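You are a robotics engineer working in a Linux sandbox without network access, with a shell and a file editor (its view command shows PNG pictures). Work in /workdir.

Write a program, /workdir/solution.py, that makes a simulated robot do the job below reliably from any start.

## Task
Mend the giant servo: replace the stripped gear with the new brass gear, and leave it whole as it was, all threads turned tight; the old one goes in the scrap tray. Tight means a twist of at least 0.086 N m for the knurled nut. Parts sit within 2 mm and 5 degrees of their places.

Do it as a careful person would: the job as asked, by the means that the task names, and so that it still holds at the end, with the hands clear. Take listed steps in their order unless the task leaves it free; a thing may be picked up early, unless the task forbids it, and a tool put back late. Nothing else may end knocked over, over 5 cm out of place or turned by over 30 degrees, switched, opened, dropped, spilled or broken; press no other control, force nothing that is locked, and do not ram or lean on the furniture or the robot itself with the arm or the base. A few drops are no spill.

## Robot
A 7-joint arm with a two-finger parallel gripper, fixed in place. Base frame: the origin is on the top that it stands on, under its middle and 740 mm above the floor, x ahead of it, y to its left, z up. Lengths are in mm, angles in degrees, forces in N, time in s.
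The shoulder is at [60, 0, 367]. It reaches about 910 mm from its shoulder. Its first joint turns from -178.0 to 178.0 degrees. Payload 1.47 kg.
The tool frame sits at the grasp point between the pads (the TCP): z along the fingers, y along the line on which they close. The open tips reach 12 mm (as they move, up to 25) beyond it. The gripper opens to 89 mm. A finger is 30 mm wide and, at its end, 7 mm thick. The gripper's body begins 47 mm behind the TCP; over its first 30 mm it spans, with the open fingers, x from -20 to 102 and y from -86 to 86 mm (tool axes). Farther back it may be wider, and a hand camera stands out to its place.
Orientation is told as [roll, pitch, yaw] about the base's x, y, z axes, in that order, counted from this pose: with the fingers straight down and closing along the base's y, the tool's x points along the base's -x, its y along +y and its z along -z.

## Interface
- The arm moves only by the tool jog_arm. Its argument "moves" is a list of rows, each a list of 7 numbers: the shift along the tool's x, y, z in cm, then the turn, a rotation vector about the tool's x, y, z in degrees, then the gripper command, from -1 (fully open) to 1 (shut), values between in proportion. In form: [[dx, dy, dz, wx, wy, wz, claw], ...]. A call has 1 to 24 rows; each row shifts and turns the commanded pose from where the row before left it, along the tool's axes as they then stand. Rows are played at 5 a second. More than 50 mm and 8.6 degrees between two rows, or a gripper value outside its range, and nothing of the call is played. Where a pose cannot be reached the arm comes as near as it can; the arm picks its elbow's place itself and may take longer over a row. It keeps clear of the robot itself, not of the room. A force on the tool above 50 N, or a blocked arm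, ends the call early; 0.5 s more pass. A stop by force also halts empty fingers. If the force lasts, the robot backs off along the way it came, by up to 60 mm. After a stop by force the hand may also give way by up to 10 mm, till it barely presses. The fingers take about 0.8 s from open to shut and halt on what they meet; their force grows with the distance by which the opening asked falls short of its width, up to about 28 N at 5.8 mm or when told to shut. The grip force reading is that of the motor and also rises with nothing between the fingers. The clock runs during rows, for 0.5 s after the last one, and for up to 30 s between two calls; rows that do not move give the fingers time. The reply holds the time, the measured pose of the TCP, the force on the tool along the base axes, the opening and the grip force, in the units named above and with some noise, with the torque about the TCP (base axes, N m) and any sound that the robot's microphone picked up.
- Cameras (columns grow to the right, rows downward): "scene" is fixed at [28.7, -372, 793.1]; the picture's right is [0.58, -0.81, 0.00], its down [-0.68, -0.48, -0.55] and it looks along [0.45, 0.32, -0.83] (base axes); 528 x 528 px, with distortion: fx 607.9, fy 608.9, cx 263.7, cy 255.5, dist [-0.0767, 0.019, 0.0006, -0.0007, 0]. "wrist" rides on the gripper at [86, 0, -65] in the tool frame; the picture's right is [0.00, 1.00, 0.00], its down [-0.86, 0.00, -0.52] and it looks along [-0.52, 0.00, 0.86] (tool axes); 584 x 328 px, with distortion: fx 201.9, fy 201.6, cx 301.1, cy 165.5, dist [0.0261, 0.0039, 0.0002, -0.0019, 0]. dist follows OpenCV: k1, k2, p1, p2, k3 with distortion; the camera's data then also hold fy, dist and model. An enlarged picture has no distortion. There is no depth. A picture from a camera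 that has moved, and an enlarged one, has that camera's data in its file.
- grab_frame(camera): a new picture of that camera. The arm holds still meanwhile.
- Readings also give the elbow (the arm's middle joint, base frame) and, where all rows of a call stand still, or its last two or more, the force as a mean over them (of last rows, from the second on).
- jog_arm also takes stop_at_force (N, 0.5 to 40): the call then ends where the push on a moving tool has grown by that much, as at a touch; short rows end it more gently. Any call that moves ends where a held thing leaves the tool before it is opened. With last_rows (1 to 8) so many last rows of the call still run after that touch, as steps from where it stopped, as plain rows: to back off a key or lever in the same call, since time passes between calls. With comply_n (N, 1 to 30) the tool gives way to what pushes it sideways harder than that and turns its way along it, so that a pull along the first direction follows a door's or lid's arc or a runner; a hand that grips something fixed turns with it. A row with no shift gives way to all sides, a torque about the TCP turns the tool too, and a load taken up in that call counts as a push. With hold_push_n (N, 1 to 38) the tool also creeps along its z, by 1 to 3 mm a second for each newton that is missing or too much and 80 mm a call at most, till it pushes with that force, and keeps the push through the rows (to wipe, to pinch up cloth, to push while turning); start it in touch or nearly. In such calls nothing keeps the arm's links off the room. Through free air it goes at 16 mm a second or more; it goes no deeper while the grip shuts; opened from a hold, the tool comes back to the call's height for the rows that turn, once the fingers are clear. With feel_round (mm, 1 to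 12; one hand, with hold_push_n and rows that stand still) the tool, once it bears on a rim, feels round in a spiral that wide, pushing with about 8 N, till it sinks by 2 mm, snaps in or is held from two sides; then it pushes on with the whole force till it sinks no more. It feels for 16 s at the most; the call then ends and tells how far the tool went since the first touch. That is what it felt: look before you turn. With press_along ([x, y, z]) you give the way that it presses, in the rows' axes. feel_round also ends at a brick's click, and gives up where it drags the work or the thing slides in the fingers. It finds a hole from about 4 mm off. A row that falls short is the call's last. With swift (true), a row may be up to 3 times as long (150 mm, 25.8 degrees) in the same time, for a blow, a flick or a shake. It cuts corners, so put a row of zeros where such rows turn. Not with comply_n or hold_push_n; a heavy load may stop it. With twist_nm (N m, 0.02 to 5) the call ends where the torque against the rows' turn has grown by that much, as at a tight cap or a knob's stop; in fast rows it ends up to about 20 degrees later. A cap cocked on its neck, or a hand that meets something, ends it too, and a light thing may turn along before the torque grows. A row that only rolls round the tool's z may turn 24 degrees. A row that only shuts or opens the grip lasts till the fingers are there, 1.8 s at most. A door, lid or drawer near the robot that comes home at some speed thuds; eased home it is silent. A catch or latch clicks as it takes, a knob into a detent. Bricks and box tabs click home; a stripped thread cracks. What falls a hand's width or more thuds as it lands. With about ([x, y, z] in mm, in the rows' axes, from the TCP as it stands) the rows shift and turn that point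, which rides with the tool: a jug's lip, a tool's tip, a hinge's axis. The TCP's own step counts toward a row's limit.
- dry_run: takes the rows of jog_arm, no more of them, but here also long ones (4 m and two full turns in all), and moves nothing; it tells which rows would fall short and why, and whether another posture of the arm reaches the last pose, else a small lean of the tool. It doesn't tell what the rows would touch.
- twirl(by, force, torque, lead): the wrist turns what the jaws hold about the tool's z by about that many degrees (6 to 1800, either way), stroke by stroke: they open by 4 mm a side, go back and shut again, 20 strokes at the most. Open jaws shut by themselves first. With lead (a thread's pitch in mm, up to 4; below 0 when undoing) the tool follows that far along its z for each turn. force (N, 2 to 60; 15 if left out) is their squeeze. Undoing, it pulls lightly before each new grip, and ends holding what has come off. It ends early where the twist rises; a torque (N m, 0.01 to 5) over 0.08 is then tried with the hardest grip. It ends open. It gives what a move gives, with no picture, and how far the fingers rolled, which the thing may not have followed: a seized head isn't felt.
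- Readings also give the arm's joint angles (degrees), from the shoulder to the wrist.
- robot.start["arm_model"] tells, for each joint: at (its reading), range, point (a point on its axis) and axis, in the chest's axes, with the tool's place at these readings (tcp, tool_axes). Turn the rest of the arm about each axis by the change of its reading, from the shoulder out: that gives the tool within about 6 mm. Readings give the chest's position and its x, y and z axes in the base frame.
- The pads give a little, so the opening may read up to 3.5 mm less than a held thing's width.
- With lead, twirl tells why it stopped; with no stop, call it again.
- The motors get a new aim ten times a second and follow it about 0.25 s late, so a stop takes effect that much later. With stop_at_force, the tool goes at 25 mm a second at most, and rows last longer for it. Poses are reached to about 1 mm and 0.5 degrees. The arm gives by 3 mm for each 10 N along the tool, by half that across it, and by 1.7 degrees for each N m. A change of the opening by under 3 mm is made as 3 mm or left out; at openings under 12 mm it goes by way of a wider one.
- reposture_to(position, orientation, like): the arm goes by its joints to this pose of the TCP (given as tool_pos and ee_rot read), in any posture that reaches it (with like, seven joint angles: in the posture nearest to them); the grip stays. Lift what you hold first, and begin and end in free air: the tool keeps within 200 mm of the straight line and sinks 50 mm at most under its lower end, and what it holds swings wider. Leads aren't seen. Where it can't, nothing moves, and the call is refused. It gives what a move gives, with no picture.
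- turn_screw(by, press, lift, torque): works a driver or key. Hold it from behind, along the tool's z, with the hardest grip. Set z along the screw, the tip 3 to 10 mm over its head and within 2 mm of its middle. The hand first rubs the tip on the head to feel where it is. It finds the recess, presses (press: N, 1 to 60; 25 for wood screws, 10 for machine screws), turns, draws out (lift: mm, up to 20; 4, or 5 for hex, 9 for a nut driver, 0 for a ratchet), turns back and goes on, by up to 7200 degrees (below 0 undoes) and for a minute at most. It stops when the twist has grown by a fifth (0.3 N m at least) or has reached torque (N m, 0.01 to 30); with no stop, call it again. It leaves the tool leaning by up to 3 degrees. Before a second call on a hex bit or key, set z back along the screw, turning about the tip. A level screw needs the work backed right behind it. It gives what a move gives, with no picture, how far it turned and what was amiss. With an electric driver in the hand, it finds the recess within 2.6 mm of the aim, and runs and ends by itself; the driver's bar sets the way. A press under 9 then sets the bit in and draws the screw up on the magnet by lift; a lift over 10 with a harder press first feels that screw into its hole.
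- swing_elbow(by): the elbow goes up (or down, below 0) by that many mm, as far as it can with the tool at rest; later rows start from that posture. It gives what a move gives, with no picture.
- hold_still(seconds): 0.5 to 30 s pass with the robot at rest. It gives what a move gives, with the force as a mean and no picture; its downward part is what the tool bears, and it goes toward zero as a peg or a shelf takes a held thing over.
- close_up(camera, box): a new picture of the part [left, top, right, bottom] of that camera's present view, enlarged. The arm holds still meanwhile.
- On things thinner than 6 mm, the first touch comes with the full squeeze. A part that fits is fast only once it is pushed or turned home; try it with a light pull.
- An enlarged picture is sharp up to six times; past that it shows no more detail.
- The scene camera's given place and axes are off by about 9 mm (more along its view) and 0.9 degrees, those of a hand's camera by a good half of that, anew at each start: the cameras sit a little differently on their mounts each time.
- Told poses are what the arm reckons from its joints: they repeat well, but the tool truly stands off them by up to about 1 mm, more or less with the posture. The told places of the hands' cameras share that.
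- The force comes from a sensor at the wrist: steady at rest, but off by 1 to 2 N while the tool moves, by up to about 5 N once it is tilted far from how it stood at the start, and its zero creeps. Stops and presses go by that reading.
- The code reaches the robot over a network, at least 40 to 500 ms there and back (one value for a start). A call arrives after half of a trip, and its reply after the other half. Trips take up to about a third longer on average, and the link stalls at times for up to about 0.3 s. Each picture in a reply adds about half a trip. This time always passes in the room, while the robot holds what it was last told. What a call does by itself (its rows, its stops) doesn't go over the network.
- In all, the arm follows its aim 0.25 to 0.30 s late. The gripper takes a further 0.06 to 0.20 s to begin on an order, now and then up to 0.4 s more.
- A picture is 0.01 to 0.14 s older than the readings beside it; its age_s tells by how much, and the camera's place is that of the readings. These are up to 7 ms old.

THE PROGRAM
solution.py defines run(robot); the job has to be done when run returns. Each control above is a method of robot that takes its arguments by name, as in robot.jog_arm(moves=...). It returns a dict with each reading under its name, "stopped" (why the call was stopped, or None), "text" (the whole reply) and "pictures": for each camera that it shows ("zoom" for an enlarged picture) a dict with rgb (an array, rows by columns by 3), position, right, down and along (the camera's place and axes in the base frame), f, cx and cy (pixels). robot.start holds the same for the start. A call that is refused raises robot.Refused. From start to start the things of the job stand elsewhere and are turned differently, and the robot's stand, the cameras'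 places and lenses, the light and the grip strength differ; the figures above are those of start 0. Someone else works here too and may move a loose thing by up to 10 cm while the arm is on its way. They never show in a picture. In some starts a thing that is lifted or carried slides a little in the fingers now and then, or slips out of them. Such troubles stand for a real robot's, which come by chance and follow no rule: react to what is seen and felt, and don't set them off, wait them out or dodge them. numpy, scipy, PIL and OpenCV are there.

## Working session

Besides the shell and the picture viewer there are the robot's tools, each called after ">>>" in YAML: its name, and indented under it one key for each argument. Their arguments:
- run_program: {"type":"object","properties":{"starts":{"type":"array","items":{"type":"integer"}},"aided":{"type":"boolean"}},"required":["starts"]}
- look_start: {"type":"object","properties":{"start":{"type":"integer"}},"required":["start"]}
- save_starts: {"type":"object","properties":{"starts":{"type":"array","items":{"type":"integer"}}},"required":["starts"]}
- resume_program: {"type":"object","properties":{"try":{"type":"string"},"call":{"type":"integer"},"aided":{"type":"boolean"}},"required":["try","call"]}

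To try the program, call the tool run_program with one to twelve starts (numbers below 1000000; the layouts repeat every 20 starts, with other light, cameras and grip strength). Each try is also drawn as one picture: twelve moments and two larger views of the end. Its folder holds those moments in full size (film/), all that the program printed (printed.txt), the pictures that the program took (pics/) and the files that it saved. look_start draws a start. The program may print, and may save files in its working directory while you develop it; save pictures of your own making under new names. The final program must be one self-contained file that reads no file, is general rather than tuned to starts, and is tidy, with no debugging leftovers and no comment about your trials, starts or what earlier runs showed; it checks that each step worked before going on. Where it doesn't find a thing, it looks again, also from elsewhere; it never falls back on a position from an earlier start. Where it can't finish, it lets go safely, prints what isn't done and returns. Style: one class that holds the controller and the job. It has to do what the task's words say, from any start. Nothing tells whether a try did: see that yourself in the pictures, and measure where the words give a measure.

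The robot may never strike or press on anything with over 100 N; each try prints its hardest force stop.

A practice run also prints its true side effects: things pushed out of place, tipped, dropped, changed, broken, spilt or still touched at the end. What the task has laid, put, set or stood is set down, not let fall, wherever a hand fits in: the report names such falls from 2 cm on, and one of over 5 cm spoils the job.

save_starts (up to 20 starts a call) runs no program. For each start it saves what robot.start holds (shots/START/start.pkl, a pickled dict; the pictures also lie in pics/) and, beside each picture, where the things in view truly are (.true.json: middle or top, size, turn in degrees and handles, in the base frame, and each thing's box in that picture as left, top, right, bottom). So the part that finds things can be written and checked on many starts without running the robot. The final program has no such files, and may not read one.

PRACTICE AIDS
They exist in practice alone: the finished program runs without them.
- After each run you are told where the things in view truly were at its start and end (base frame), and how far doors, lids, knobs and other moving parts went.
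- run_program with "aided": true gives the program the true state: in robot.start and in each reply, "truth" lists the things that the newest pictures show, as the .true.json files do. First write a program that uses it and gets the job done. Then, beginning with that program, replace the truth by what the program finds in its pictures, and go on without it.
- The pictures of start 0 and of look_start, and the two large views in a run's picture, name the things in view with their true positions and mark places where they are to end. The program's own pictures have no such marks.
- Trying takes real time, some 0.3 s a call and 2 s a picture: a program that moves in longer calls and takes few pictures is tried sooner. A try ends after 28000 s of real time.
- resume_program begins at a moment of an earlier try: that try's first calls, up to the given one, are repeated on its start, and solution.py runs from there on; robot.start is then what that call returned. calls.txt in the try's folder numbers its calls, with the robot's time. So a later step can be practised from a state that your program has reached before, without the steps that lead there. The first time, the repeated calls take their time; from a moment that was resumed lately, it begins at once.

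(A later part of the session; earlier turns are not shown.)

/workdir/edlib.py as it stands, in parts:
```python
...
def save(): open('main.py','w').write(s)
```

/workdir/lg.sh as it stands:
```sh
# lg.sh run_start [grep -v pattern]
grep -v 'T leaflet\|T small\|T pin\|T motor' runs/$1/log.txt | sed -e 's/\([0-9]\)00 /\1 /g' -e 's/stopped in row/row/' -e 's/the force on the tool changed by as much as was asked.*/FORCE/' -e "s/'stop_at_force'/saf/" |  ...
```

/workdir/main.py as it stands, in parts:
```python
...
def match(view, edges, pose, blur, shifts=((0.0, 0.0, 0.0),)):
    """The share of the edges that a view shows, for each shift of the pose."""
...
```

View /workdir/runs/035_start28/film.png

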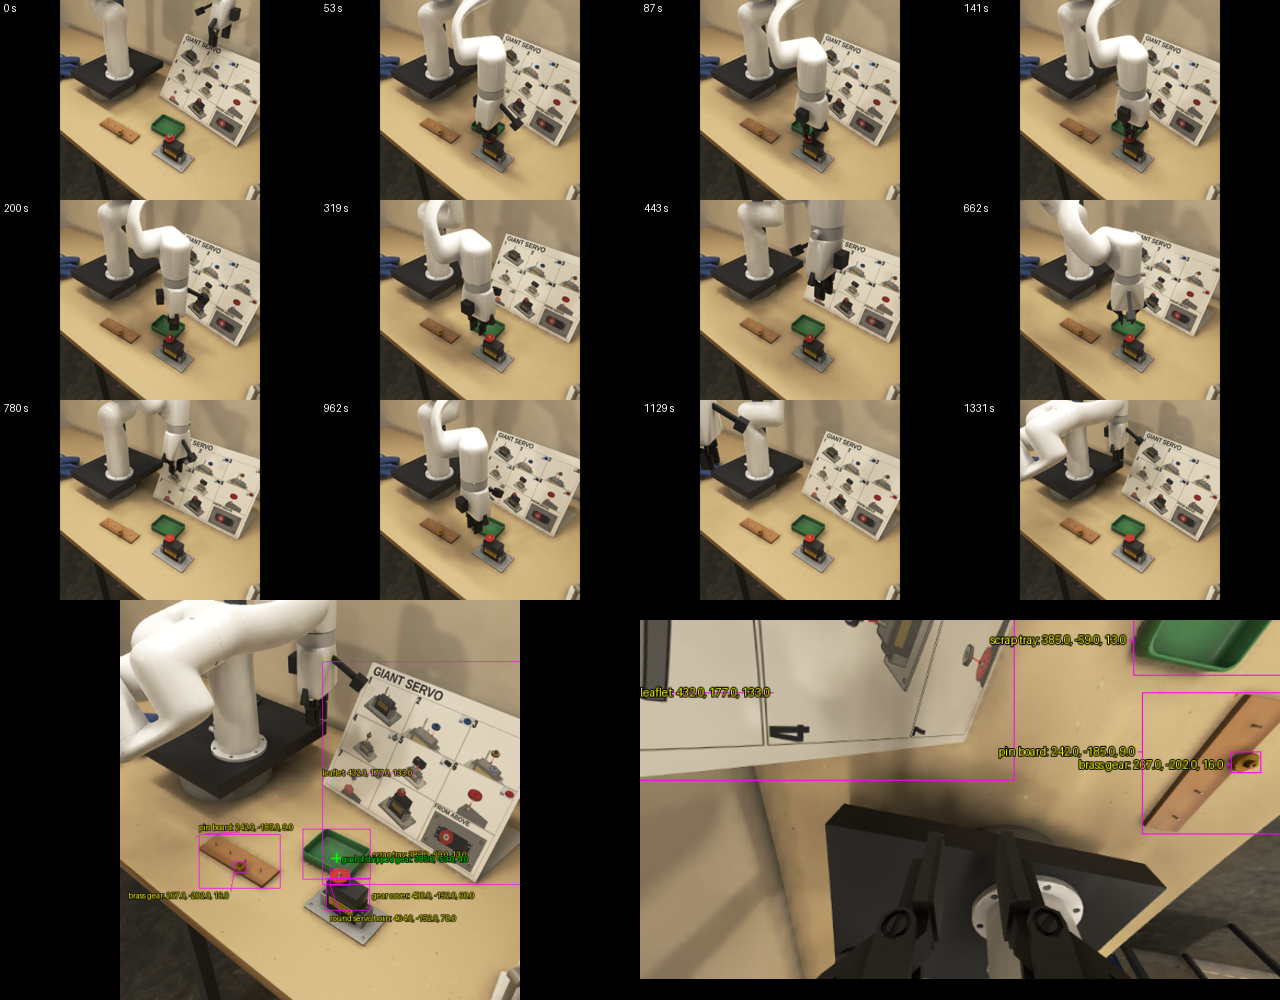

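```bash
cd /workdir && grep -n '=== pick knurled' /tmp/l28 | head -1; sed -n 52,120p /tmp/l28 | grep -v 'T round\|T output' | cut -c1-175
```

```text
47:=== pick knurled nut
        T knurled nut [464.0, -152.0, 88.0] 114.0 0
    #38 58.4 jog 1  [463.3, -151.2, 110.1] [0.0, 0.2, -65.8] F [-0.36, 0.05, -0.13] gap 23.9 0.0 J7 -139.9 E 630.9   
    #39 61.6 jog 13  [464.8, -152.1, 109.8] [-0.2, -0.2, 3.5] F [0.0, 0.2, 0.2] gap 23.9 0.0 J7 119.1 E 590.0   
    #40 62.5 jog 1  [464.8, -152.0, 109.9] [0.3, 0.1, 3.5] F [0.1, 0.2, -0.1] gap 23.9 0.1 J7 119.2 E 589.1   
    #41 63.7 jog 1  [464.9, -151.9, 109.9] [0.3, 0.1, 3.6] F [0.15, 0.27, 0.13] gap 14.8 28.0 J7 119.1 E 589.1   
        T knurled nut [464.0, -152.0, 88.0] 115.0 0
    #42 66.7 jog 12  [463.9, -152.8, 109.9] [-0.3, -0.1, -86.8] F [-2.5, -0.9, 0.5] gap 14.8 28.2 J7 -119.2 E 631.0   
        T knurled nut [464.0, -152.0, 88.0] 25.0 0
    #43 68.2 jog 1  [464.8, -152.2, 109.9] [-0.3, -0.2, -87.3] F [-1.27, -0.57, 0.19] gap 23.9 0.0 J7 -118.6 E 629.9   
        T knurled nut [464.0, -152.0, 88.0] 24.0 0
    #44 71.2 jog 12  [464.8, -152.0, 110.3] [0.0, 0.1, 4.0] F [-0.6, -0.5, -0.3] gap 23.9 0.0 J7 118.9 E 590.1   
    #45 72.0 jog 1  [464.6, -151.6, 110.3] [0.1, 0.1, 4.2] F [-0.3, 0.4, -0.2] gap 23.9 0.0 J7 118.7 E 590.1   
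    #46 73.2 jog 1  [464.7, -152.0, 110.2] [0.0, 0.1, 4.2] F [-0.06, -0.35, -0.23] gap 14.8 27.8 J7 118.8 E 590.1   
        T knurled nut [464.0, -152.0, 88.0] 25.0 0
    #47 76.3 jog 12  [463.7, -152.4, 110.4] [-0.1, -0.2, -86.6] F [-2.9, -2.0, 0.4] gap 14.8 27.6 J7 -119.9 E 631.1   
        T knurled nut [464.0, -152.0, 89.0] -65.0 0
    #48 77.5 jog 1  [464.6, -151.9, 110.2] [-0.4, 0.2, -87.1] F [-0.8, -0.47, 0.04] gap 23.9 0.0 J7 -119.8 E 630.1   
    #49 80.5 jog 12  [464.0, -151.8, 110.3] [0.0, 0.0, 3.0] F [0.0, 0.3, -0.2] gap 23.9 0.1 J7 119.3 E 587.9   
    #50 81.4 jog 1  [464.7, -152.4, 111.3] [0.0, 0.0, 3.3] F [-0.2, 0.3, -0.1] gap 23.9 0.1 J7 119.1 E 589.2   
    #51 82.6 jog 1  [464.6, -151.9, 111.2] [0.1, 0.0, 3.4] F [-0.31, 1.22, 0.15] gap 14.8 27.8 J7 119.1 E 589.2   
    #52 85.6 jog 12  [464.0, -152.8, 111.5] [-0.3, 0.2, -87.4] F [-3.0, -0.1, 0.5] gap 14.8 28.3 J7 -119.9 E 630.9   
        T knurled nut [464.0, -152.0, 89.0] -156.0 0
    #53 86.9 jog 1  [464.6, -152.3, 111.3] [-0.3, 0.1, -87.4] F [-0.81, 0.07, -0.1] gap 23.9 0.1 J7 -119.8 E 630.9   
    #54 89.9 jog 12  [465.3, -152.1, 111.7] [0.1, -0.2, 2.3] F [0.0, 0.2, -0.2] gap 23.9 0.1 J7 119.9 E 589.1   
    #55 90.7 jog 1  [464.5, -152.2, 111.1] [-0.2, 0.2, 3.0] F [-0.2, 0.1, -0.3] gap 23.9 0.0 J7 119.8 E 588.0   
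    #56 92.0 jog 1  [464.2, -151.8, 111.0] [-0.1, 0.3, 3.0] F [-0.59, 0.87, 0.22] gap 14.8 28.2 J7 119.8 E 588.0   
        T knurled nut [464.0, -152.0, 89.0] -155.0 0
    #57 95.1 jog 12  [463.8, -152.2, 111.4] [-0.2, -0.2, -87.6] F [-0.3, 0.1, -0.1] gap 14.8 27.9 J7 -119.2 E 630.9   
        T knurled nut [464.0, -152.0, 90.0] 114.0 0
    #58 96.3 jog 1  [463.8, -152.2, 111.3] [-0.2, -0.2, -87.5] F [-0.32, 0.1, -0.02] gap 23.9 0.0 J7 -119.4 E 630.9   
        T knurled nut [464.0, -152.0, 90.0] 115.0 0
    #59 99.3 jog 12  [464.4, -152.5, 111.0] [0.0, 0.3, 2.9] F [0.2, 0.3, -0.2] gap 23.9 0.0 J7 120.0 E 589.1   
    #60 100.2 jog 1  [464.0, -152.2, 112.0] [0.0, 0.3, 3.0] F [0.0, 0.3, -0.2] gap 23.9 0.1 J7 120.1 E 590.0   
    #61 101.4 jog 1  [463.9, -152.0, 111.9] [0.1, 0.3, 3.0] F [-0.14, 0.59, -0.21] gap 14.8 28.3 J7 120.1 E 589.9   
    #62 104.4 jog 12  [463.5, -152.1, 112.3] [0.2, -0.1, -86.7] F [-2.5, -1.4, 0.3] gap 14.8 27.6 J7 -119.8 E 632.1   
        T knurled nut [464.0, -152.0, 90.0] 25.0 0
    #63 105.8 jog 6 {saf: 4} [463.5, -152.1, 112.3] [0.2, -0.1, -86.6] F [-1.0, -0.7, -0.2] gap 14.8 27.6 J7 -119.9 E 632.1  row 4: FORCE
    #64 106.6 jog 1  [463.5, -152.1, 112.3] [0.2, -0.1, -86.7] F [-0.84, -0.32, -0.18] gap 14.8 27.8 J7 -119.9 E 632.1   
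    #65 107.8 jog 1  [464.0, -151.8, 112.5] [0.2, -0.1, -86.7] F [-0.5, -0.18, -0.23] gap 23.9 0.0 J7 -119.8 E 631.9   
    #66 110.8 jog 12  [464.6, -151.5, 112.7] [0.0, -0.3, 3.2] F [-0.2, 0.1, 0.0] gap 23.9 0.0 J7 121.0 E 595.8   
    #67 111.7 jog 1  [463.9, -152.9, 112.0] [0.1, 0.5, 3.5] F [-0.2, 0.3, -0.3] gap 23.9 0.0 J7 121.2 E 594.9   
    #68 112.9 jog 1  [463.5, -152.0, 112.2] [0.1, 0.5, 3.5] F [-0.25, 0.64, -0.19] gap 14.8 27.9 J7 121.3 E 595.0   
        T knurled nut [464.0, -152.0, 90.0] 26.0 0
    #69 115.9 jog 12  [463.8, -151.4, 112.3] [-0.2, 0.0, -84.9] F [-2.0, 2.1, 0.4] gap 14.8 28.0 J7 -120.5 E 632.0   
        T knurled nut [464.0, -152.0, 91.0] -63.0 0
    #70 117.2 jog 5 {saf: 4} [463.8, -151.4, 112.4] [-0.2, 0.1, -85.1] F [-1.5, 1.0, -0.2] gap 14.8 27.9 J7 -120.5 E 632.0  row 3: FORCE
    #71 118.0 jog 1  [463.8, -151.4, 112.3] [-0.3, 0.1, -85.1] F [-2.3, 2.0, 0.1] gap 14.8 28.3 J7 -120.5 E 632.0   
    #72 119.3 jog 1  [464.2, -152.2, 112.5] [-0.3, 0.1, -85.1] F [-0.99, 0.77, 0.07] gap 23.9 0.1 J7 -120.6 E 630.9   
    #73 122.3 jog 12  [464.3, -152.2, 112.7] [0.1, 0.3, 3.8] F [-0.5, 0.1, -0.2] gap 23.9 0.0 J7 121.3 E 596.7   
    #74 123.1 jog 1  [464.3, -152.5, 112.7] [0.0, 0.4, 4.1] F [-0.4, -0.2, -0.4] gap 23.9 0.0 J7 121.2 E 596.7   
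    #75 124.3 jog 1  [464.1, -151.9, 112.6] [0.0, 0.0, 4.1] F [-0.07, -0.25, -0.26] gap 14.8 28.2 J7 120.9 E 598.1   
    #76 127.4 jog 12  [463.8, -152.3, 113.0] [0.1, -0.1, -84.8] F [-2.4, -1.1, 0.3] gap 14.8 28.4 J7 -120.6 E 631.9   
        T knurled nut [464.0, -152.0, 91.0] -152.0 0
    #77 128.7 jog 6 {saf: 4} [463.7, -152.3, 113.0] [0.1, -0.1, -85.0] F [-0.9, 0.2, 0.1] gap 14.8 27.8 J7 -120.5 E 631.9  row 3: FORCE
    #78 129.5 jog 1  [463.7, -152.3, 113.0] [0.1, -0.1, -85.0] F [-0.61, 0.16, -0.01] gap 14.8 28.4 J7 -120.5 E 631.9   
    #79 130.5 jog 1  [464.0, -152.4, 113.2] [0.1, -0.1, -85.1] F [-0.25, 0.1, -0.13] gap 23.9 0.1 J7 -120.4 E 631.9   
    #80 133.5 jog 12  [464.3, -152.6, 113.2] [-0.1, -0.3, 4.3] F [0.1, 0.0, -0.3] gap 23.9 0.0 J7 120.8 E 599.0   
    #81 134.4 jog 1  [464.8, -151.7, 113.1] [0.0, 0.4, 4.6] F [0.0, -0.1, -0.2] gap 23.9 0.2 J7 121.4 E 598.0   
    #82 135.6 jog 1  [464.7, -151.9, 113.0] [0.0, 0.4, 4.5] F [-0.06, -0.14, -0.1] gap 14.8 28.2 J7 121.3 E 598.0   
    #83 138.6 jog 12  [464.1, -152.5, 113.2] [-0.5, -0.1, -83.7] F [-1.4, -3.4, -0.2] gap 14.8 28.4 J7 -119.8 E 632.0   
        T knurled nut [464.0, -152.0, 92.0] 119.0 1
    #84 140.1 jog 5 {saf: 4} [465.5, -150.6, 117.0] [-0.1, 0.0, -83.6] F [-0.4, 1.2, 2.8] gap 14.8 28.5 J7 -120.0 E 632.8  row 4: FORCE
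        T knurled nut [466.0, -150.0, 95.0] 119.0 0
    #85 140.9 jog 1  [465.9, -150.7, 116.9] [-0.3, 0.0, -83.7] F [-4.1, 1.2, 10.3] gap 14.8 28.2 J7 -119.8 E 633.0   
        T knurled nut [466.0, -150.0, 95.0] 119.0 1
    #86 142.4 jog 1  [465.5, -150.4, 116.9] [-0.2, 0.0, -83.5] F [-0.03, 0.22, -0.14] gap 23.9 0.1 J7 -120.0 E 633.0   
        T knurled nut [467.0, -141.0, 89.0] 160.0 94
    #87 145.5 jog 12  [464.8, -152.1, 112.1] [0.2, 0.2, 5.7] F [-0.4, 0.5, 0.0] gap 23.9 0.1 J7 121.3 E 601.8 {'heard': 'thud, thud'}  
```

```bash
cd /workdir && grep -v 'grab_frame\|close_up\|^costs\|T round\|T output\|T pin\|T scrap\|T brass\|T gear\|T small\|^stands\|^colour' runs/035_start28/log.txt | sed -e 's/F \[.*\] Tz.*gap/gap/' > /tmp/l28b; grep -n '^spots' /tmp/l28b | head -7 | cut -c1-220; grep -n -B7 -A1 'T leaflet' /tmp/l28b | sed -n 1,64p | cut -c1-150; grep -n -B10 'row 4: the force on the tool passed\|in row 4: the force on the tool passed' /tmp/l28b | cut -c1-170 | head -30
```

```text
140:spots [0.42, 450.93, -181.7] [0.42, 422.43, -151.7] [0.34, 455.43, -123.2] [0.43, 266.43, -202.7] [0.26, 386.43, -108.2] [0.59, 186.93, 175.3]
158:spots [0.37, 479.43, -124.7] [0.37, 477.93, -181.7] [0.38, 425.43, -108.2] [0.59, 662.43, 92.8] [0.48, 467.43, -439.7] [0.52, 474.93, -498.2]
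171:spots [0.48, 426.93, -172.7] [0.67, 263.43, -205.7] [0.38, 462.93, -121.7] [0.36, 477.93, -186.2] [0.31, 320.43, -181.7] [0.26, 539.43, -187.7]
180:spots [0.52, 321.93, -181.7] [0.57, 266.43, -202.7] [0.39, 495.93, -180.2] [0.37, 426.93, -130.7] [0.33, 476.43, -117.2] [0.64, 663.93, 104.8]
190:spots [0.39, 423.93, -108.2] [0.37, 476.43, -183.2] [0.37, 477.93, -124.7] [0.68, 663.93, 95.8] [0.48, 467.43, -441.2] [0.51, 476.43, -498.2]
204:spots [0.44, 422.43, -156.2] [0.51, 320.43, -181.7] [0.34, 455.43, -123.2] [0.41, 263.43, -204.2] [0.25, 378.93, -108.2] [0.46, 476.43, -498.2]
267:spots [0.47, 421.01, -152.97] [0.43, 451.01, -181.47] [0.37, 454.01, -124.47] [0.45, 265.01, -202.47] [0.62, 439.01, -602.97] [0.24, 385.01, -107.97]
1-        T knurled nut [464.0, -152.0, 87.0] 0.000 0
2:        T leaflet [443.0, 150.0, 133.0] -9.000 0
3-    #1 0.800 jog 1  [432.5, 176.1, 311.4] [0.0, 0.1, -0.1] gap 88.700 0.100 J7 -145.400 E 660.000   
--
179-    #152 253.500 jog 17  [464.7, -113.2, 300.9] [0.0, 0.0, 90.0] gap 26.800 0.100 J7 70.300 E 664.000   
180-spots [0.52, 321.93, -181.7] [0.57, 266.43, -202.7] [0.39, 495.93, -180.2] [0.37, 426.93, -130.7] [0.33, 476.43, -117.2] [0.64, 663.93, 104.8]
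181-    #154 256.800 jog 6  [496.4, -179.6, 134.2] [-0.3, 0.1, 135.1] gap 26.800 0.100 J7 34.900 E 622.800   
182-examine knurled nut [488.41 -167.32 0.00 | -0.0 t0.0] 0.182 lie [497.77 -168.55 5.60 | 120.0 t90.0] 0.295
183-    #156 259.000 jog 3  [426.7, -128.7, 135.7] [0.2, 0.2, 134.9] gap 26.800 0.000 J7 33.200 E 651.000   
184-examine knurled nut [421.73 -127.95 7.00 | -0.0 t0.0] 0.167 lie [444.49 -130.62 9.60 | -56.0 t90.0] 0.112
185-    #158 262.100 jog 9  [664.7, 104.8, 134.7] [0.2, -0.3, 134.8] gap 26.800 0.100 J7 69.600 E 541.000   
186:        T leaflet [457.0, 173.0, 133.0] -2.000 0
187-examine knurled nut [650.80 95.61 7.00 | -0.0 t0.0] 0.102 lie [643.39 89.99 15.60 | 116.0 t90.0] 0.127
--
312-    #293 509.500 jog 22  [464.1, -112.4, 299.3] [0.5, -0.1, 90.0] gap 26.800 0.000 J7 43.300 E 605.000   
313-spots [0.39, 497.51, -181.47] [0.39, 425.51, -139.47] [0.55, 266.51, -202.47] [0.46, 322.01, -181.47] [0.32, 479.51, -118.47] [0.64, 665.51, 103.5
314-    #295 513.100 jog 6  [497.9, -181.3, 134.9] [-0.1, 0.3, 134.9] gap 26.800 0.000 J7 -9.800 E 586.200   
315-examine knurled nut [495.68 -169.76 7.00 | -0.0 t0.0] 0.166 lie [499.55 -169.62 9.60 | 120.0 t90.0] 0.290
316-    #297 515.200 jog 3  [426.1, -138.6, 135.5] [-0.3, -0.1, 135.0] gap 26.800 0.100 J7 -7.300 E 624.000   
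317-examine knurled nut [438.64 -148.00 7.00 | -0.0 t0.0] 0.199 lie [436.83 -149.63 7.60 | 146.0 t90.0] 0.271
318-    #299 518.500 jog 9  [664.4, 105.3, 133.3] [0.1, -0.2, 135.0] gap 26.800 0.000 J7 29.000 E 508.000   
319:        T leaflet [457.0, 174.0, 133.0] -2.000 0
320-examine knurled nut [660.51 90.21 7.00 | -0.0 t0.0] 0.166 lie [660.57 90.08 15.60 | -67.0 t90.0] 0.152
321-    #301 522.000 jog 11  [654.3, 88.6, 136.3] [0.0, 0.1, 44.8] gap 26.800 0.100 J7 111.700 E 485.800   
322-    #303 527.600 jog 24  [654.2, 87.6, 135.5] [0.2, 0.0, -118.5] gap 26.800 0.200 J7 -70.900 E 547.000   
323-    #304 530.000 jog 9  [654.5, 88.5, 135.8] [0.1, 0.0, -44.7] gap 26.800 0.100 J7 -143.200 E 549.100   
324:        T leaflet [397.0, 166.0, 133.0] -2.000 0
325-examine3 knurled nut [646.35 68.46 13.60 | 176.0 t90.0] [646.83, 75.44, 13.6] 0.159 [135.0, 44.8, -44.7]
--
403-examine knurled nut [538.12 -145.36 0.00 | -0.0 t0.0] 0.171 lie [524.26 -148.74 17.60 | 169.0 t90.0] 0.292
404-    #389 703.800 jog 10  [245.0, 82.0, 135.5] [0.2, 0.2, 179.9] gap 26.800 0.000 J7 61.900 E 587.100   
405-=== pick knurled nut
406-plan [245.71 88.87 5.60 | -3.0 t90.0] hand [244.92 73.89 25.10 | 87.0 t180.0] middle in hand [-8.0, -0.0, 19.5] gap 27.200 cost 2.065
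407-    #391 707.200 jog 12  [245.4, 75.2, 134.9] [0.2, 0.3, 87.2] gap 26.800 0.000 J7 143.200 E 622.100   
408-    #392 709.400 jog 4  [243.1, 74.1, 53.8] [0.4, 0.0, 87.3] gap 26.800 0.700 J7 136.400 E 649.200  stopped in row 4: the force on the tool passed
409-    #393 710.600 jog 5 {'stop_at_force': 4} [244.2, 73.6, 50.0] [0.3, 0.0, 87.2] gap 26.800 0.100 J7 136.100 E 646.100  stopped in row 3: the forc
410:        T leaflet [398.0, 168.0, 133.0] -3.000 0
411-    #394 711.800 jog 3  [243.4, 73.6, 135.5] [0.1, -0.1, 87.1] gap 26.800 0.000 J7 138.400 E 627.100   
--
430-    #412 744.300 rep 0 {'position': [385.4, 235.2, 399.4], 'orientation': [-0.1, 0.2, 0.0], 'like': [31.23506671012709, 0.0, 0.0, 100.0, 0.0, 80.0
431-PLAIN [51.2, -15.3, -13.5, 120.4, -3.6, 74.7, -141.0]
432-    #413 746.400 jog 7  [188.1, 115.1, 299.8] [-0.2, 0.1, 0.0] gap 26.800 0.000 J7 -132.400 E 521.900   
433-    #414 748.700 jog 5  [166.0, 132.5, 145.9] [-0.2, 0.3, 0.1] gap 26.800 0.100 J7 -82.200 E 242.100   SHORT
434-examine knurled nut [174.84 124.17 7.00 | -0.0 t0.0] 0.056 lie [185.57 143.76 9.60 | -97.0 t90.0] -0.102
435-    #416 750.200 jog 24  [166.9, 129.7, 146.3] [-0.3, 0.3, -3.0] gap 26.800 0.100 J7 -80.100 E 244.100   SHORT
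436-    #417 751.400 jog 3  [155.7, 160.6, 145.5] [-0.7, 0.1, -28.0] gap 26.800 0.100 J7 -44.200 E 336.900   
437:        T leaflet [398.0, 170.0, 133.0] -3.000 0
438-    #418 752.900 swi 0 {'by': 200} [155.7, 160.8, 145.1] [-0.7, 0.2, -27.9] gap 26.800 0.000 J7 -54.700 E 534.000   
439-examine knurled nut [190.51 -156.61 0.00 | -0.0 t0.0] 0.154 lie [160.11 -176.02 6.60 | 101.0 t90.0] 0.563
440-    #420 755.200 jog 22  [156.0, 138.3, 145.1] [-0.5, 0.0, -40.4] gap 26.800 0.200 J7 -38.600 E 284.900   SHORT
441:        T leaflet [410.0, 157.0, 133.0] 0.000 0
442-    #421 756.100 swi 0 {'by': 200} [157.0, 138.4, 144.9] [-0.6, -0.1, -40.4] gap 26.800 0.100 J7 -38.500 E 295.200   
443-FLIPPED [99.8, -105.2, -84.3, 181.1, -83.6, 105.6, -38.5]
444-    #422 758.000 jog 6  [156.8, 137.8, 298.9] [-0.5, -0.2, -40.4] gap 26.800 0.000 J7 -32.000 E 392.900   
445:        T leaflet [413.0, 156.0, 133.0] 0.000 0
446-    #423 760.100 jog 7  [320.9, 280.6, 384.6] [2.6, -1.4, -32.6] gap 26.800 0.100 J7 -51.600 E 501.100  stopped in row 7: the force on the tool pa
--
466-    #445 803.900 jog 11  [276.5, 75.7, 134.7] [0.1, 0.0, 135.1] gap 26.800 0.100 J7 53.200 E 655.900   
467-examine3 knurled nut [288.01 57.63 14.60 | 180.0 t90.0] [288.01, 64.63, 14.6] 0.141 [-90.1, 45.0, 135.1]
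468-    #447 809.200 jog 6  [220.5, 90.1, 134.8] [-0.1, 0.0, 97.0] gap 26.800 0.000 J7 152.300 E 530.000   SHORT
469-    #448 810.100 swi 0 {'by': 200} [220.7, 90.0, 134.8] [-0.1, 0.0, 97.1] gap 26.800 0.100 J7 152.200 E 530.000   
470-examine knurled nut [201.91 82.41 7.00 | -0.0 t0.0] 0.132 lie [198.46 77.16 9.60 | 98.0 t90.0] 0.443
471-    #450 814.500 jog 17  [209.9, 82.7, 135.7] [-0.3, -0.6, -159.8] gap 26.800 0.100 J7 53.700 E 267.100   SHORT
472-    #452 817.900 jog 17  [209.3, 82.1, 136.3] [-0.7, -0.4, -64.3] gap 26.800 0.000 J7 -40.900 E 248.200   SHORT
398-    #383 694.600 jog 11  [536.0, -122.9, 135.0] [-0.2, 0.1, -134.9] gap 26.800 0.100 J7 -18.200 E 517.000   
399-examine3 knurled nut [531.28 -123.95 6.60 | 90.0 t90.0] [538.28, -123.95, 6.6] 0.134 [45.0, 135.3, -134.9]
400-    #385 698.100 jog 6  [420.0, -151.4, 134.7] [-0.1, 0.0, 179.9] gap 26.800 0.000 J7 20.400 E 575.100   
401-examine knurled nut [432.61 -153.64 0.00 | -0.0 t0.0] 0.190 lie [435.44 -147.84 5.60 | 7.0 t90.0] 0.197
402-    #387 700.300 jog 4  [541.4, -151.2, 134.7] [0.1, 0.0, -180.0] gap 26.800 0.100 J7 20.900 E 535.100   
403-examine knurled nut [538.12 -145.36 0.00 | -0.0 t0.0] 0.171 lie [524.26 -148.74 17.60 | 169.0 t90.0] 0.292
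404-    #389 703.800 jog 10  [245.0, 82.0, 135.5] [0.2, 0.2, 179.9] gap 26.800 0.000 J7 61.900 E 587.100   
405-=== pick knurled nut
406-plan [245.71 88.87 5.60 | -3.0 t90.0] hand [244.92 73.89 25.10 | 87.0 t180.0] middle in hand [-8.0, -0.0, 19.5] gap 27.200 cost 2.065
407-    #391 707.200 jog 12  [245.4, 75.2, 134.9] [0.2, 0.3, 87.2] gap 26.800 0.000 J7 143.200 E 622.100   
408:    #392 709.400 jog 4  [243.1, 74.1, 53.8] [0.4, 0.0, 87.3] gap 26.800 0.700 J7 136.400 E 649.200  stopped in row 4: the force on the tool passed its limit at 50 N (
```

```bash
cd /workdir && for s in 33 34; do echo "#### $s"; grep 'T round\|=== pick\|^servo \|horn' runs/035_start$s/log.txt | grep -v 'T round.*, 1[0-9][0-9].0\]' | cut -c1-150 | awk '/pick knurled/{n++} {print}' | grep -v 'pick [gsbo]' | head -36; done
```

```text
#### 33
        T round servo horn [48.0, -614.0, 78.0] -90.000 0
horn [50.40 -614.75 80.00 | -0.2 t0.0] 0.726
servo [49.49 -614.55 0.00 | -90.6 t0.0] 0.651
=== pick knurled nut
        T round servo horn [47.0, -614.0, 78.0] -102.000 0
        T round servo horn [47.0, -614.0, 78.0] -103.000 0
        T round servo horn [48.0, -614.0, 78.0] 177.000 0
on servo horn [49.37 -613.77 73.80 | -3.5 t0.0] 0.949 rel [-0.25 0.90 -0.20 | -3.0 t0.0]
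=== pick horn
        T round servo horn [48.0, -614.0, 96.0] 177.000 0
in hand horn was [-0.62, 0.01, 26.6] now [-0.68, -0.17, 26.6] yaw -0.188 0.833 full [-1.08, -0.17, 26.98] [-0.07, -0.0, -0.08] 0.859
in hand horn was [-0.68, -0.17, 26.6] now [-0.69, -0.16, 26.6] yaw 0.056 0.819 full [-1.1, -0.16, 27.02] [-0.05, 0.05, -0.09] 0.845
        T round servo horn [158.0, -451.0, 10.0] 178.000 0
        T round servo horn [158.0, -450.0, 4.0] 178.000 0
examine horn [160.15 -450.60 -0.00 | -2.9 t0.0] 0.939 lie [159.82 -451.08 1.00 | -0.0 t0.0] 1.115
=== pick horn
        T round servo horn [158.0, -450.0, 16.0] 178.000 0
in hand horn was [-0.46, 0.0, 26.3] now [0.06, -0.13, 26.3] yaw 0.116 0.825 full [-0.56, -0.16, 26.88] [0.19, -0.11, 0.02] 0.868
in hand horn was [0.06, -0.13, 26.3] now [0.03, -0.13, 26.3] yaw -0.027 0.818 full [-0.64, -0.2, 26.95] [0.32, -0.14, 0.12] 0.866
        T round servo horn [48.0, -614.0, 99.0] 180.000 0
        T round servo horn [47.0, -614.0, 98.0] 180.000 0
        T round servo horn [48.0, -613.0, 98.0] 180.000 0
        T round servo horn [48.0, -614.0, 96.0] 180.000 0
        T round servo horn [48.0, -614.0, 95.0] 180.000 0
        T round servo horn [48.0, -614.0, 84.0] 180.000 0
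        T round servo horn [48.0, -613.0, 78.0] -180.000 1
        T round servo horn [48.0, -614.0, 78.0] -180.000 1
        T round servo horn [48.0, -614.0, 78.0] -180.000 0
on servo horn [49.73 -613.72 73.40 | -0.4 t0.0] 0.884 rel [0.23 0.88 -0.60 | 0.1 t0.0]
=== pick knurled nut
        T round servo horn [48.0, -614.0, 78.0] 180.000 0
        T round servo horn [48.0, -614.0, 78.0] 179.000 0
#### 34
        T round servo horn [468.0, -400.0, 78.0] -45.000 0
horn [460.90 -400.48 80.00 | 15.0 t0.0] 0.593
servo [469.02 -400.21 0.00 | -45.3 t0.0] 0.648
=== pick knurled nut
on servo horn [469.24 -400.26 74.20 | 14.8 t0.0] 0.822 rel [0.05 0.05 0.20 | 0.2 t0.0]
=== pick horn
        T round servo horn [468.0, -400.0, 96.0] -45.000 0
in hand horn was [0.06, 0.02, 27.1] now [-0.33, -0.09, 27.1] yaw 0.189 0.754 full [-0.23, -0.12, 26.96] [0.38, -0.11, 0.15] 0.772
in hand horn was [-0.33, -0.09, 27.1] now [-0.88, -0.14, 27.1] yaw -13.276 0.685 full [-0.27, -0.19, 26.46] [0.7, -0.08, 0.23] 0.776
        T round servo horn [481.0, -242.0, 12.0] -28.000 1
        T round servo horn [482.0, -242.0, 4.0] -28.000 1
        T round servo horn [481.0, -242.0, 4.0] -28.000 0
examine horn [481.54 -241.55 0.00 | 1.6 t0.0] 0.870 lie [481.20 -241.80 1.00 | -0.0 t0.0] 1.111
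=== pick horn
        T round servo horn [481.0, -242.0, 4.0] -29.000 0
        T round servo horn [481.0, -242.0, 16.0] -29.000 0
in hand horn was [-0.05, -0.04, 26.0] now [0.05, -0.14, 26.0] yaw -0.616 0.795 full [-0.25, -0.1, 26.26] [-0.34, -0.37, -0.14] 0.806
in hand horn was [0.05, -0.14, 26.0] now [0.05, -0.17, 26.0] yaw -0.036 0.808 full [-0.38, -0.14, 26.41] [-0.32, -0.38, -0.11] 0.818
        T round servo horn [469.0, -400.0, 99.0] -15.000 1
        T round servo horn [468.0, -400.0, 99.0] -15.000 1
        T round servo horn [468.0, -400.0, 97.0] -15.000 1
        T round servo horn [468.0, -400.0, 96.0] -15.000 0
        T round servo horn [469.0, -400.0, 96.0] -15.000 0
        T round servo horn [469.0, -400.0, 84.0] -15.000 0
        T round servo horn [467.0, -399.0, 84.0] -15.000 1
        T round servo horn [467.0, -399.0, 84.0] -15.000 0
on servo horn [468.05 -399.78 80.60 | 14.9 t0.0] 0.562 rel [-1.10 0.36 6.60 | 0.2 t0.0]
        T round servo horn [468.0, -400.0, 78.0] -15.000 0
        T round servo horn [469.0, -401.0, 78.0] -15.000 0
        T round servo horn [469.0, -400.0, 78.0] -15.000 0
on servo horn [469.32 -400.37 73.80 | 14.7 t0.0] 0.898 rel [-0.01 -0.53 -0.20 | 0.1 t0.0]
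=== pick knurled nut
```

```bash
cd /workdir && bash lg.sh 035_start33 170 | awk '/=== pick knurled/{n++} n==1' | grep -v 'grab_frame\|close_up' | awk '/T round/{print prev; print; next} /^    #/{prev=$0}' | head -8; bash lg.sh 035_start28 170 | awk '/=== pick knurled/{n++} n==1' | awk '/T round/{print prev; print; next} /^    #/{prev=$0}' | head -8;  cat > hy.py <<'E'
import re,glob,sys
for f in sorted(glob.glob('runs/0[3-9]*/log.txt')):
    if f[5:8]<sys.argv[1]: continue
    ys=[];first=None;pre=None
    for l in open(f):
        m=re.match(r'\s+T round servo horn \[.*\] (\S+)',l)
        if m: ys.append(float(m[1]))
        if l.startswith('=== pick horn') and pre is None: pre=ys[-1]
    if pre is not None:
        w=lambda a:(a+180)%360-180
        if abs(w(pre-ys[0]))>2 or abs(w(ys[-1]-ys[0]))>3: print(f[5:-8],'dragged',w(pre-ys[0]),'end',w(ys[-1]-ys[0]))
E
python3 hy.py 030; ls runs/035_start33/pics | grep zoom.png | sed -n 10,14p
```

```text
    #38 55.6 jog 13  [49.2, -614.9, 109.7] [-0.2, -0.2, -35.4] F [0.2, 0.3, 0.4] Tz 0.0 gap 24.0 0.1 J7 121.1 E 542.0   
        T round servo horn [47.0, -614.0, 78.0] -102.0 0
    #42 61.6 jog 1  [48.9, -614.0, 108.4] [-0.3, -0.2, -123.5] F [-0.51, -0.66, 1.17] Tz 0.0 gap 24.0 0.1 J7 -123.0 E 506.1   
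        T round servo horn [47.0, -614.0, 78.0] -103.0 0
    #43 64.7 jog 12  [48.2, -614.2, 108.6] [0.0, 0.4, -36.9] F [-0.3, 0.1, 0.2] Tz -0.010 gap 24.0 0.1 J7 122.8 E 541.0   
        T round servo horn [48.0, -614.0, 78.0] 177.0 0
    #1 156.9 jog 4  [48.6, -615.5, 119.4] [-0.1, -0.2, 89.0] F [0.0, 0.0, -0.1] Tz 0.0 gap 32.0 27.6 J7 10.9 E 539.0   
        T round servo horn [48.0, -614.0, 96.0] 177.0 0
    #86 142.4 jog 1  [465.5, -150.4, 116.9] [-0.2, 0.0, -83.5] F [-0.03, 0.22, -0.14] Tz -0.020 gap 23.9 0.1 J7 -120.0 E 633.0   
        T round servo horn [464.0, -152.0, 78.0] 0.0 4
    #87 145.5 jog 12  [464.8, -152.1, 112.1] [0.2, 0.2, 5.7] F [-0.4, 0.5, 0.0] Tz -0.010 gap 23.9 0.1 J7 121.3 E 601.8 {'heard': 'thud, thud'}  
        T round servo horn [464.0, -152.0, 78.0] -69.0 0
032_start73 dragged 0.0 end 30.0
032_start77 dragged 0.0 end 78.0
032_start82 dragged 0.0 end -60.0
033_start86 dragged -42.0 end -42.0
034_start22 dragged 0.0 end 90.0
034_start91 dragged 0.0 end 4.0
035_start26 dragged -5.0 end 1.0
035_start33 dragged -93.0 end -91.0
035_start34 dragged 0.0 end 30.0
037_zoom.png
038_zoom.png
104_zoom.png
109_zoom.png
117_zoom.png
```

```bash
cd /workdir && bash lg.sh 035_start33 170 | awk '/=== pick knurled/{n++} n==1' | grep -v 'grab_frame\|close_up' | head -24 | sed -e 's/Tz.*gap/gap/'; for s in 032_start73 032_start77 032_start82 034_start22; do echo "## $s"; grep 'T round\|SETBACK\|=== pick horn\|in hand horn\|^set down' runs/$s/log.txt | awk '/T round/{y=$(NF-1); if (n++ && (y-p>6||p-y>6)) print; p=y; next} /SETB|pick horn/{print}' | cut -c1-110| head -12; done; python3 - <<'E'
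from PIL import Image
ims=[Image.open('/workdir/runs/035_start33/pics/%s_zoom.png'%n).convert('RGB') for n in ('117','038')]
W=sum(i.width for i in ims); o=Image.new('RGB',(W,ims[0].height)); x=0
for i in ims: o.paste(i,(x,0)); x+=i.width
o.save('/workdir/my/a.png')
E
```

```text
=== pick knurled nut
    #33 46.5 jog 3 {saf: 4} [47.9, -614.4, 114.8] [0.0, -0.1, 89.3] F [-0.2, 0.3, 0.3] gap 26.9 0.0 J7 10.5 E 538.1   
    #34 47.5 jog 2 {saf: 4} [49.5, -614.2, 109.3] [0.2, 0.3, 89.8] F [-0.2, -0.3, 0.4] gap 26.9 0.0 J7 10.6 E 537.3   
    #35 48.7 jog 1  [48.8, -614.4, 109.5] [0.2, 0.3, 89.7] F [-0.84, -0.23, 0.43] gap 16.0 27.5 J7 10.5 E 536.8   
    #36 50.8 jog 7  [48.7, -615.2, 110.0] [-0.1, -0.3, -109.5] F [-2.0, -2.1, 1.4] gap 16.0 27.7 J7 -135.5 E 501.0   
        T knurled nut [48.0, -614.0, 88.0] 71.0 0
    #37 52.4 jog 1  [49.8, -614.6, 109.4] [-0.2, -0.2, -109.8] F [-0.55, -0.35, 0.36] gap 24.0 0.1 J7 -135.2 E 501.0   
        T knurled nut [48.0, -614.0, 88.0] 70.0 0
    #38 55.6 jog 13  [49.2, -614.9, 109.7] [-0.2, -0.2, -35.4] F [0.2, 0.3, 0.4] gap 24.0 0.1 J7 121.1 E 542.0   
        T round servo horn [47.0, -614.0, 78.0] -102.0 0
    #39 56.4 jog 1  [49.1, -614.0, 109.1] [-0.1, 0.4, -35.2] F [-0.2, -0.2, 0.1] gap 24.0 0.1 J7 121.3 E 540.9   
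    #40 57.6 jog 1  [48.8, -614.2, 109.0] [-0.2, 0.3, -35.2] F [-0.34, -0.52, 0.07] gap 15.2 27.9 J7 121.3 E 541.0   
        T knurled nut [48.0, -614.0, 88.0] 71.0 0
    #41 60.6 jog 12  [48.9, -614.8, 109.7] [-0.3, -0.2, -123.4] F [-1.4, -1.8, 1.4] gap 14.7 28.1 J7 -123.0 E 506.1   
        T knurled nut [48.0, -614.0, 88.0] -13.0 0
    #42 61.6 jog 1  [48.9, -614.0, 108.4] [-0.3, -0.2, -123.5] F [-0.51, -0.66, 1.17] gap 24.0 0.1 J7 -123.0 E 506.1   
        T round servo horn [47.0, -614.0, 78.0] -103.0 0
    #43 64.7 jog 12  [48.2, -614.2, 108.6] [0.0, 0.4, -36.9] F [-0.3, 0.1, 0.2] gap 24.0 0.1 J7 122.8 E 541.0   
        T round servo horn [48.0, -614.0, 78.0] 177.0 0
    #44 65.5 jog 1  [49.4, -614.1, 109.7] [0.0, -0.1, -36.8] F [-0.4, 0.1, 0.0] gap 24.0 0.0 J7 122.5 E 542.0   
    #45 66.7 jog 1  [49.0, -614.6, 110.0] [-0.1, -0.1, -36.8] F [-1.28, -1.53, 0.04] gap 14.7 27.7 J7 122.5 E 541.9   
        T knurled nut [48.0, -614.0, 88.0] -14.0 0
    #46 70.0 jog 12  [48.6, -614.7, 110.5] [0.1, -0.3, -124.3] F [-2.1, -1.7, 1.7] gap 14.7 27.7 J7 -121.8 E 506.1   
        T knurled nut [48.0, -614.0, 89.0] -102.0 0
## 032_start73
SETBACK the knurled nut slipped out of the fingers
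=== pick horn
=== pick horn
        T round servo horn [47.0, -613.0, 113.0] -60.000 0
## 032_start77
=== pick horn
        T round servo horn [332.0, -109.0, 114.0] 78.000 0
SETBACK the brass gear could not be gripped
SETBACK the brass gear is not where it was seen
SETBACK the brass gear is not where it was seen
SETBACK the brass gear is not where it was seen
SETBACK the brass gear is not where it was seen
SETBACK the brass gear is not where it was seen
SETBACK the brass gear is not where it was seen
SETBACK the brass gear is not where it was seen
SETBACK the brass gear is not where it was seen
SETBACK the brass gear is not where it was seen
## 032_start82
=== pick horn
        T round servo horn [221.0, 460.0, 113.0] -44.000 0
=== pick horn
SETBACK the horn is not where it was seen
=== pick horn
SETBACK the horn could not be gripped
=== pick horn
        T round servo horn [401.0, 398.0, 113.0] -15.000 0
## 034_start22
=== pick horn
        T round servo horn [330.0, 355.0, 114.0] 136.000 1
SETBACK something was in the way of the stripped gear
SETBACK something was in the way of the stripped gear
SETBACK something was in the way of the stripped gear
SETBACK something was in the way of the stripped gear
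SETBACK something was in the way of the stripped gear
SETBACK something was in the way of the stripped gear
SETBACK something was in the way of the stripped gear
SETBACK something was in the way of the stripped gear
SETBACK something was in the way of the stripped gear
SETBACK something was in the way of the stripped gear
```

View /workdir/my/a.png

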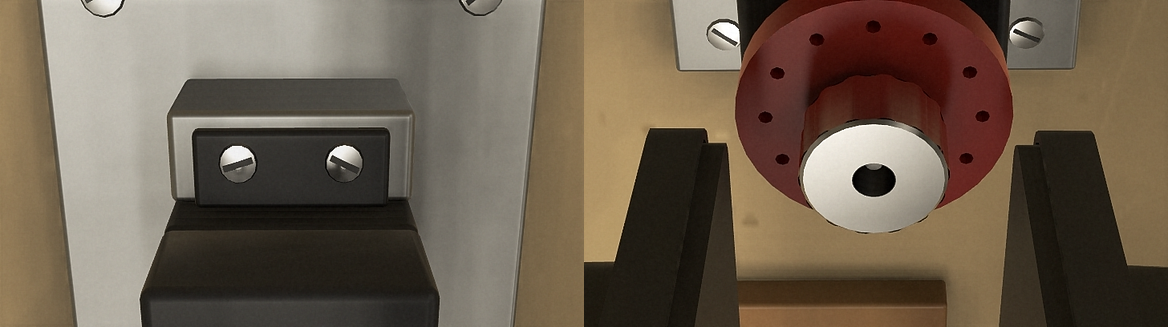

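```bash
cd /workdir && for s in 26 33; do echo "## $s"; bash lg.sh 035_start$s 210 | awk '/=== pick gear cover/{n++} n==2' | grep -v 'grab_frame\|close_up\|T output' | sed -e 's/Tz.*gap/gap/' | awk '/^down/{m=1} m' | head -24;  bash lg.sh 035_start$s 210 | grep 'T gear cover' | tail -4; done; for f in runs/03[2-5]*/log.txt; do echo -n "$(grep 'T gear cover' $f | tail -1 | awk '{print $6}') "; done
```

```text
## 26
down [0.4, 0.07, 6.0]
    #275 500.4 jog 8 {'hold_push_n': 5, 'feel_round': 2} [630.5, 47.6, 76.4] [0.3, 0.4, -179.7] F [-0.81, -0.12, 4.92] gap 32.8 27.5 J7 -5.4 E 551.1 {'the tool went since the first touch': [0.4, 0.6, 
        T gear cover [630.0, 48.0, 61.0] 0.0 1
    #276 501.8 jog 3 {saf: 5} [630.6, 47.6, 76.4] [0.3, 0.3, -179.7] F [-0.3, -0.2, 1.2] gap 32.8 28.0 J7 -5.4 E 550.9  row 3: FORCE
        T gear cover [630.0, 48.0, 61.0] 1.0 1
down [1.1, 0.47, 2.1]
    #277 503.1 jog 1  [630.6, 47.6, 76.3] [0.3, 0.3, -179.7] F [-0.21, -0.17, 0.41] gap 45.2 0.1 J7 -5.4 E 550.9   
        T gear cover [630.0, 48.0, 61.0] 0.0 0
    #278 504.4 jog 2  [630.4, 47.6, 122.8] [0.3, 0.4, -179.7] F [-0.4, 0.1, 0.0] gap 45.2 0.1 J7 -4.2 E 573.1   
on servo gear cover [612.98 46.59 45.80 | 0.8 t0.0] 0.623 rel [-0.96 0.23 -0.20 | 1.2 t0.0]
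    #280 506.3 jog 1  [630.7, 47.6, 124.8] [0.1, -0.1, 179.8] F [-0.1, -0.1, 0.6] gap 17.2 0.1 J7 -3.8 E 573.1   
    #281 508.0 jog 5 {saf: 4} [629.3, 47.4, 103.3] [-0.4, 0.0, 179.4] F [-0.4, 0.1, 0.5] gap 17.2 0.0 J7 -4.4 E 564.9   
    #282 509.4 jog 9 {saf: 3} [629.4, 46.5, 100.5] [-0.4, 0.0, 179.4] F [0.0, 0.1, 0.7] gap 17.2 0.2 J7 -4.6 E 563.0  row 4: FORCE
    #283 511.8 jog 8 {'hold_push_n': 14, 'comply_n': 2} [630.0, 46.5, 98.7] [-0.2, 0.2, 179.4] F [-3.08, -0.18, 12.14] gap 17.2 0.0 J7 -4.4 E 561.9   
    #284 514.1 jog 8 {'hold_push_n': 22, 'comply_n': 2} [629.8, 46.9, 97.5] [-0.2, -0.2, 179.4] F [-3.1, 0.11, 20.4] gap 17.7 1.0 J7 -4.3 E 560.9 {'heard': 'snap'}  
        T gear cover [630.0, 48.0, 60.0] 0.0 0
    #285 515.9 jog 5  [628.9, 46.9, 98.1] [0.1, 0.1, 179.3] F [8.0, 0.4, 0.6] gap 17.2 0.8 J7 -3.8 E 562.2   
    #286 516.9 jog 1  [623.7, 46.3, 119.5] [0.2, -0.9, 179.4] F [-0.3, -0.2, 0.1] gap 17.2 0.1 J7 -3.3 E 573.0 {'heard': 'pop'}  
        T gear cover [630.0, 48.0, 61.0] 0.0 0
    #287 518.4 jog 1  [623.9, 46.2, 135.7] [0.2, -0.9, 179.4] F [-0.2, 0.0, 0.1] gap 44.0 0.1 J7 -2.8 E 580.1   
    #288 521.4 jog 11  [510.5, 131.3, 136.2] [0.2, -0.4, 89.3] F [-0.4, 0.1, 0.1] gap 44.0 0.1 J7 91.7 E 622.1   
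examine horn [509.52 132.32 0.00 | 83.8 t0.0] 0.918 lie [509.58 131.87 1.00 | -0.0 t0.0] 1.114
colour 1.068
    #290 528.7 jog 24  [509.8, 134.0, 136.0] [-0.5, 0.1, -74.3] F [-0.2, -0.1, 0.2] gap 44.0 0.1 J7 -89.3 E 628.1   
        T gear cover [630.0, 48.0, 61.0] 0.0 0
        T gear cover [630.0, 48.0, 61.0] 1.0 0
        T gear cover [630.0, 48.0, 61.0] 1.0 1
        T gear cover [630.0, 48.0, 61.0] 0.0 1
## 33
down [0.05, -1.02, 5.2]
    #256 402.0 jog 8 {'hold_push_n': 5, 'feel_round': 2} [48.5, -630.5, 76.2] [-0.5, 0.6, 90.2] F [0.02, -0.12, 4.9] gap 32.8 27.6 J7 -3.5 E 514.9 {'the tool went since the first touch': [-0.4, -0.1, 
        T gear cover [48.0, -630.0, 61.0] -90.0 0
    #257 403.3 jog 2 {saf: 5} [48.5, -630.7, 76.2] [-0.5, 0.6, 90.2] F [-0.3, 0.1, 1.6] gap 32.8 28.0 J7 -3.5 E 515.0  row 2: FORCE
down [-0.25, -1.22, 1.2]
    #258 404.3 jog 1  [48.5, -630.6, 76.0] [-0.5, 0.6, 90.2] F [-0.32, -0.05, 0.56] gap 45.1 0.0 J7 -3.5 E 514.1   
    #259 405.5 jog 2  [48.5, -630.7, 123.1] [-0.5, 0.6, 90.2] F [-0.2, 0.2, 0.4] gap 45.1 0.1 J7 -3.5 E 536.9   
on servo gear cover [49.66 -613.71 46.20 | -90.3 t0.0] 0.632 rel [-0.06 -0.16 0.20 | 0.2 t0.0]
    #261 407.0 jog 1  [48.9, -629.7, 124.9] [0.1, 0.1, 89.4] F [-0.1, -0.3, 0.4] gap 17.3 0.1 J7 -2.3 E 537.9   
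    #262 408.6 jog 5 {saf: 4} [49.0, -629.9, 102.9] [0.1, 0.1, 89.4] F [-0.4, -0.1, 0.3] gap 17.3 0.0 J7 -2.4 E 527.0   
    #263 410.2 jog 8 {saf: 3} [49.0, -630.2, 99.5] [0.1, 0.1, 89.4] F [-0.5, -0.1, 0.6] gap 17.3 0.1 J7 -2.4 E 525.1  row 5: FORCE
    #264 412.4 jog 8 {'hold_push_n': 14, 'comply_n': 2} [48.7, -630.8, 98.1] [0.0, -0.2, 89.4] F [-0.39, 3.05, 11.75] gap 17.3 0.0 J7 -2.5 E 523.0   
    #265 414.6 jog 8 {'hold_push_n': 22, 'comply_n': 2} [48.6, -630.4, 97.0] [-0.2, 0.0, 89.3] F [-0.35, 2.78, 20.35] gap 17.6 0.7 J7 -2.8 E 522.9 {'heard': 'snap'}  
        T gear cover [48.0, -630.0, 60.0] -90.0 0
    #266 416.2 jog 5  [48.8, -629.7, 97.4] [0.1, -0.3, 89.4] F [-0.5, -6.1, 3.9] gap 17.3 0.5 J7 -2.7 E 523.1   
    #267 417.1 jog 1  [49.2, -624.6, 118.3] [0.1, -1.1, 89.4] F [-0.2, -0.1, 0.8] gap 17.3 0.0 J7 -2.6 E 535.2 {'heard': 'pop'}  
        T gear cover [48.0, -630.0, 61.0] -90.0 0
    #268 418.5 jog 1  [48.9, -625.1, 134.9] [0.1, -1.2, 89.4] F [0.1, 0.0, 0.3] gap 44.0 0.0 J7 -2.6 E 541.8   
    #269 420.5 jog 6  [159.2, -450.7, 135.5] [0.0, -0.1, 44.5] F [-0.1, -0.1, 0.4] gap 44.0 0.1 J7 52.2 E 630.1   
examine horn [160.15 -450.60 -0.00 | -2.9 t0.0] 0.939 lie [159.82 -451.08 1.00 | -0.0 t0.0] 1.115
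colour 1.007
    #271 424.9 jog 11  [158.8, -451.4, 134.9] [0.2, 0.1, 134.7] F [-0.1, 0.2, 0.5] gap 44.0 0.1 J7 -31.5 E 631.2   
stood [159.97, -450.71, 0.59] 0 2
=== pick horn
        T gear cover [48.0, -630.0, 61.0] -90.0 0
        T gear cover [48.0, -630.0, 61.0] -90.0 1
        T gear cover [48.0, -630.0, 61.0] -90.0 0
        T gear cover [48.0, -630.0, 61.0] -90.0 1
60.0] 61.0] 60.0] 60.0] 60.0] 14.0] 60.0] 60.0] 60.0] 60.0] 60.0] 60.0] 60.0] 60.0] -726.0] 60.0] 60.0] 60.0] 60.0] 60.0] 60.0] 61.0] 60.0] 60.0] 60.0] 14.0] 60.0] 60.0] 60.0] 60.0] 60.0] 60.0] 60.0] 60.0] 60.0] 60.0] 60.0] 61.0] 60.0] 60.0] 60.0] 61.0] 60.0] 60.0] 60.0] 60.0] 60.0] 14.0] 
```

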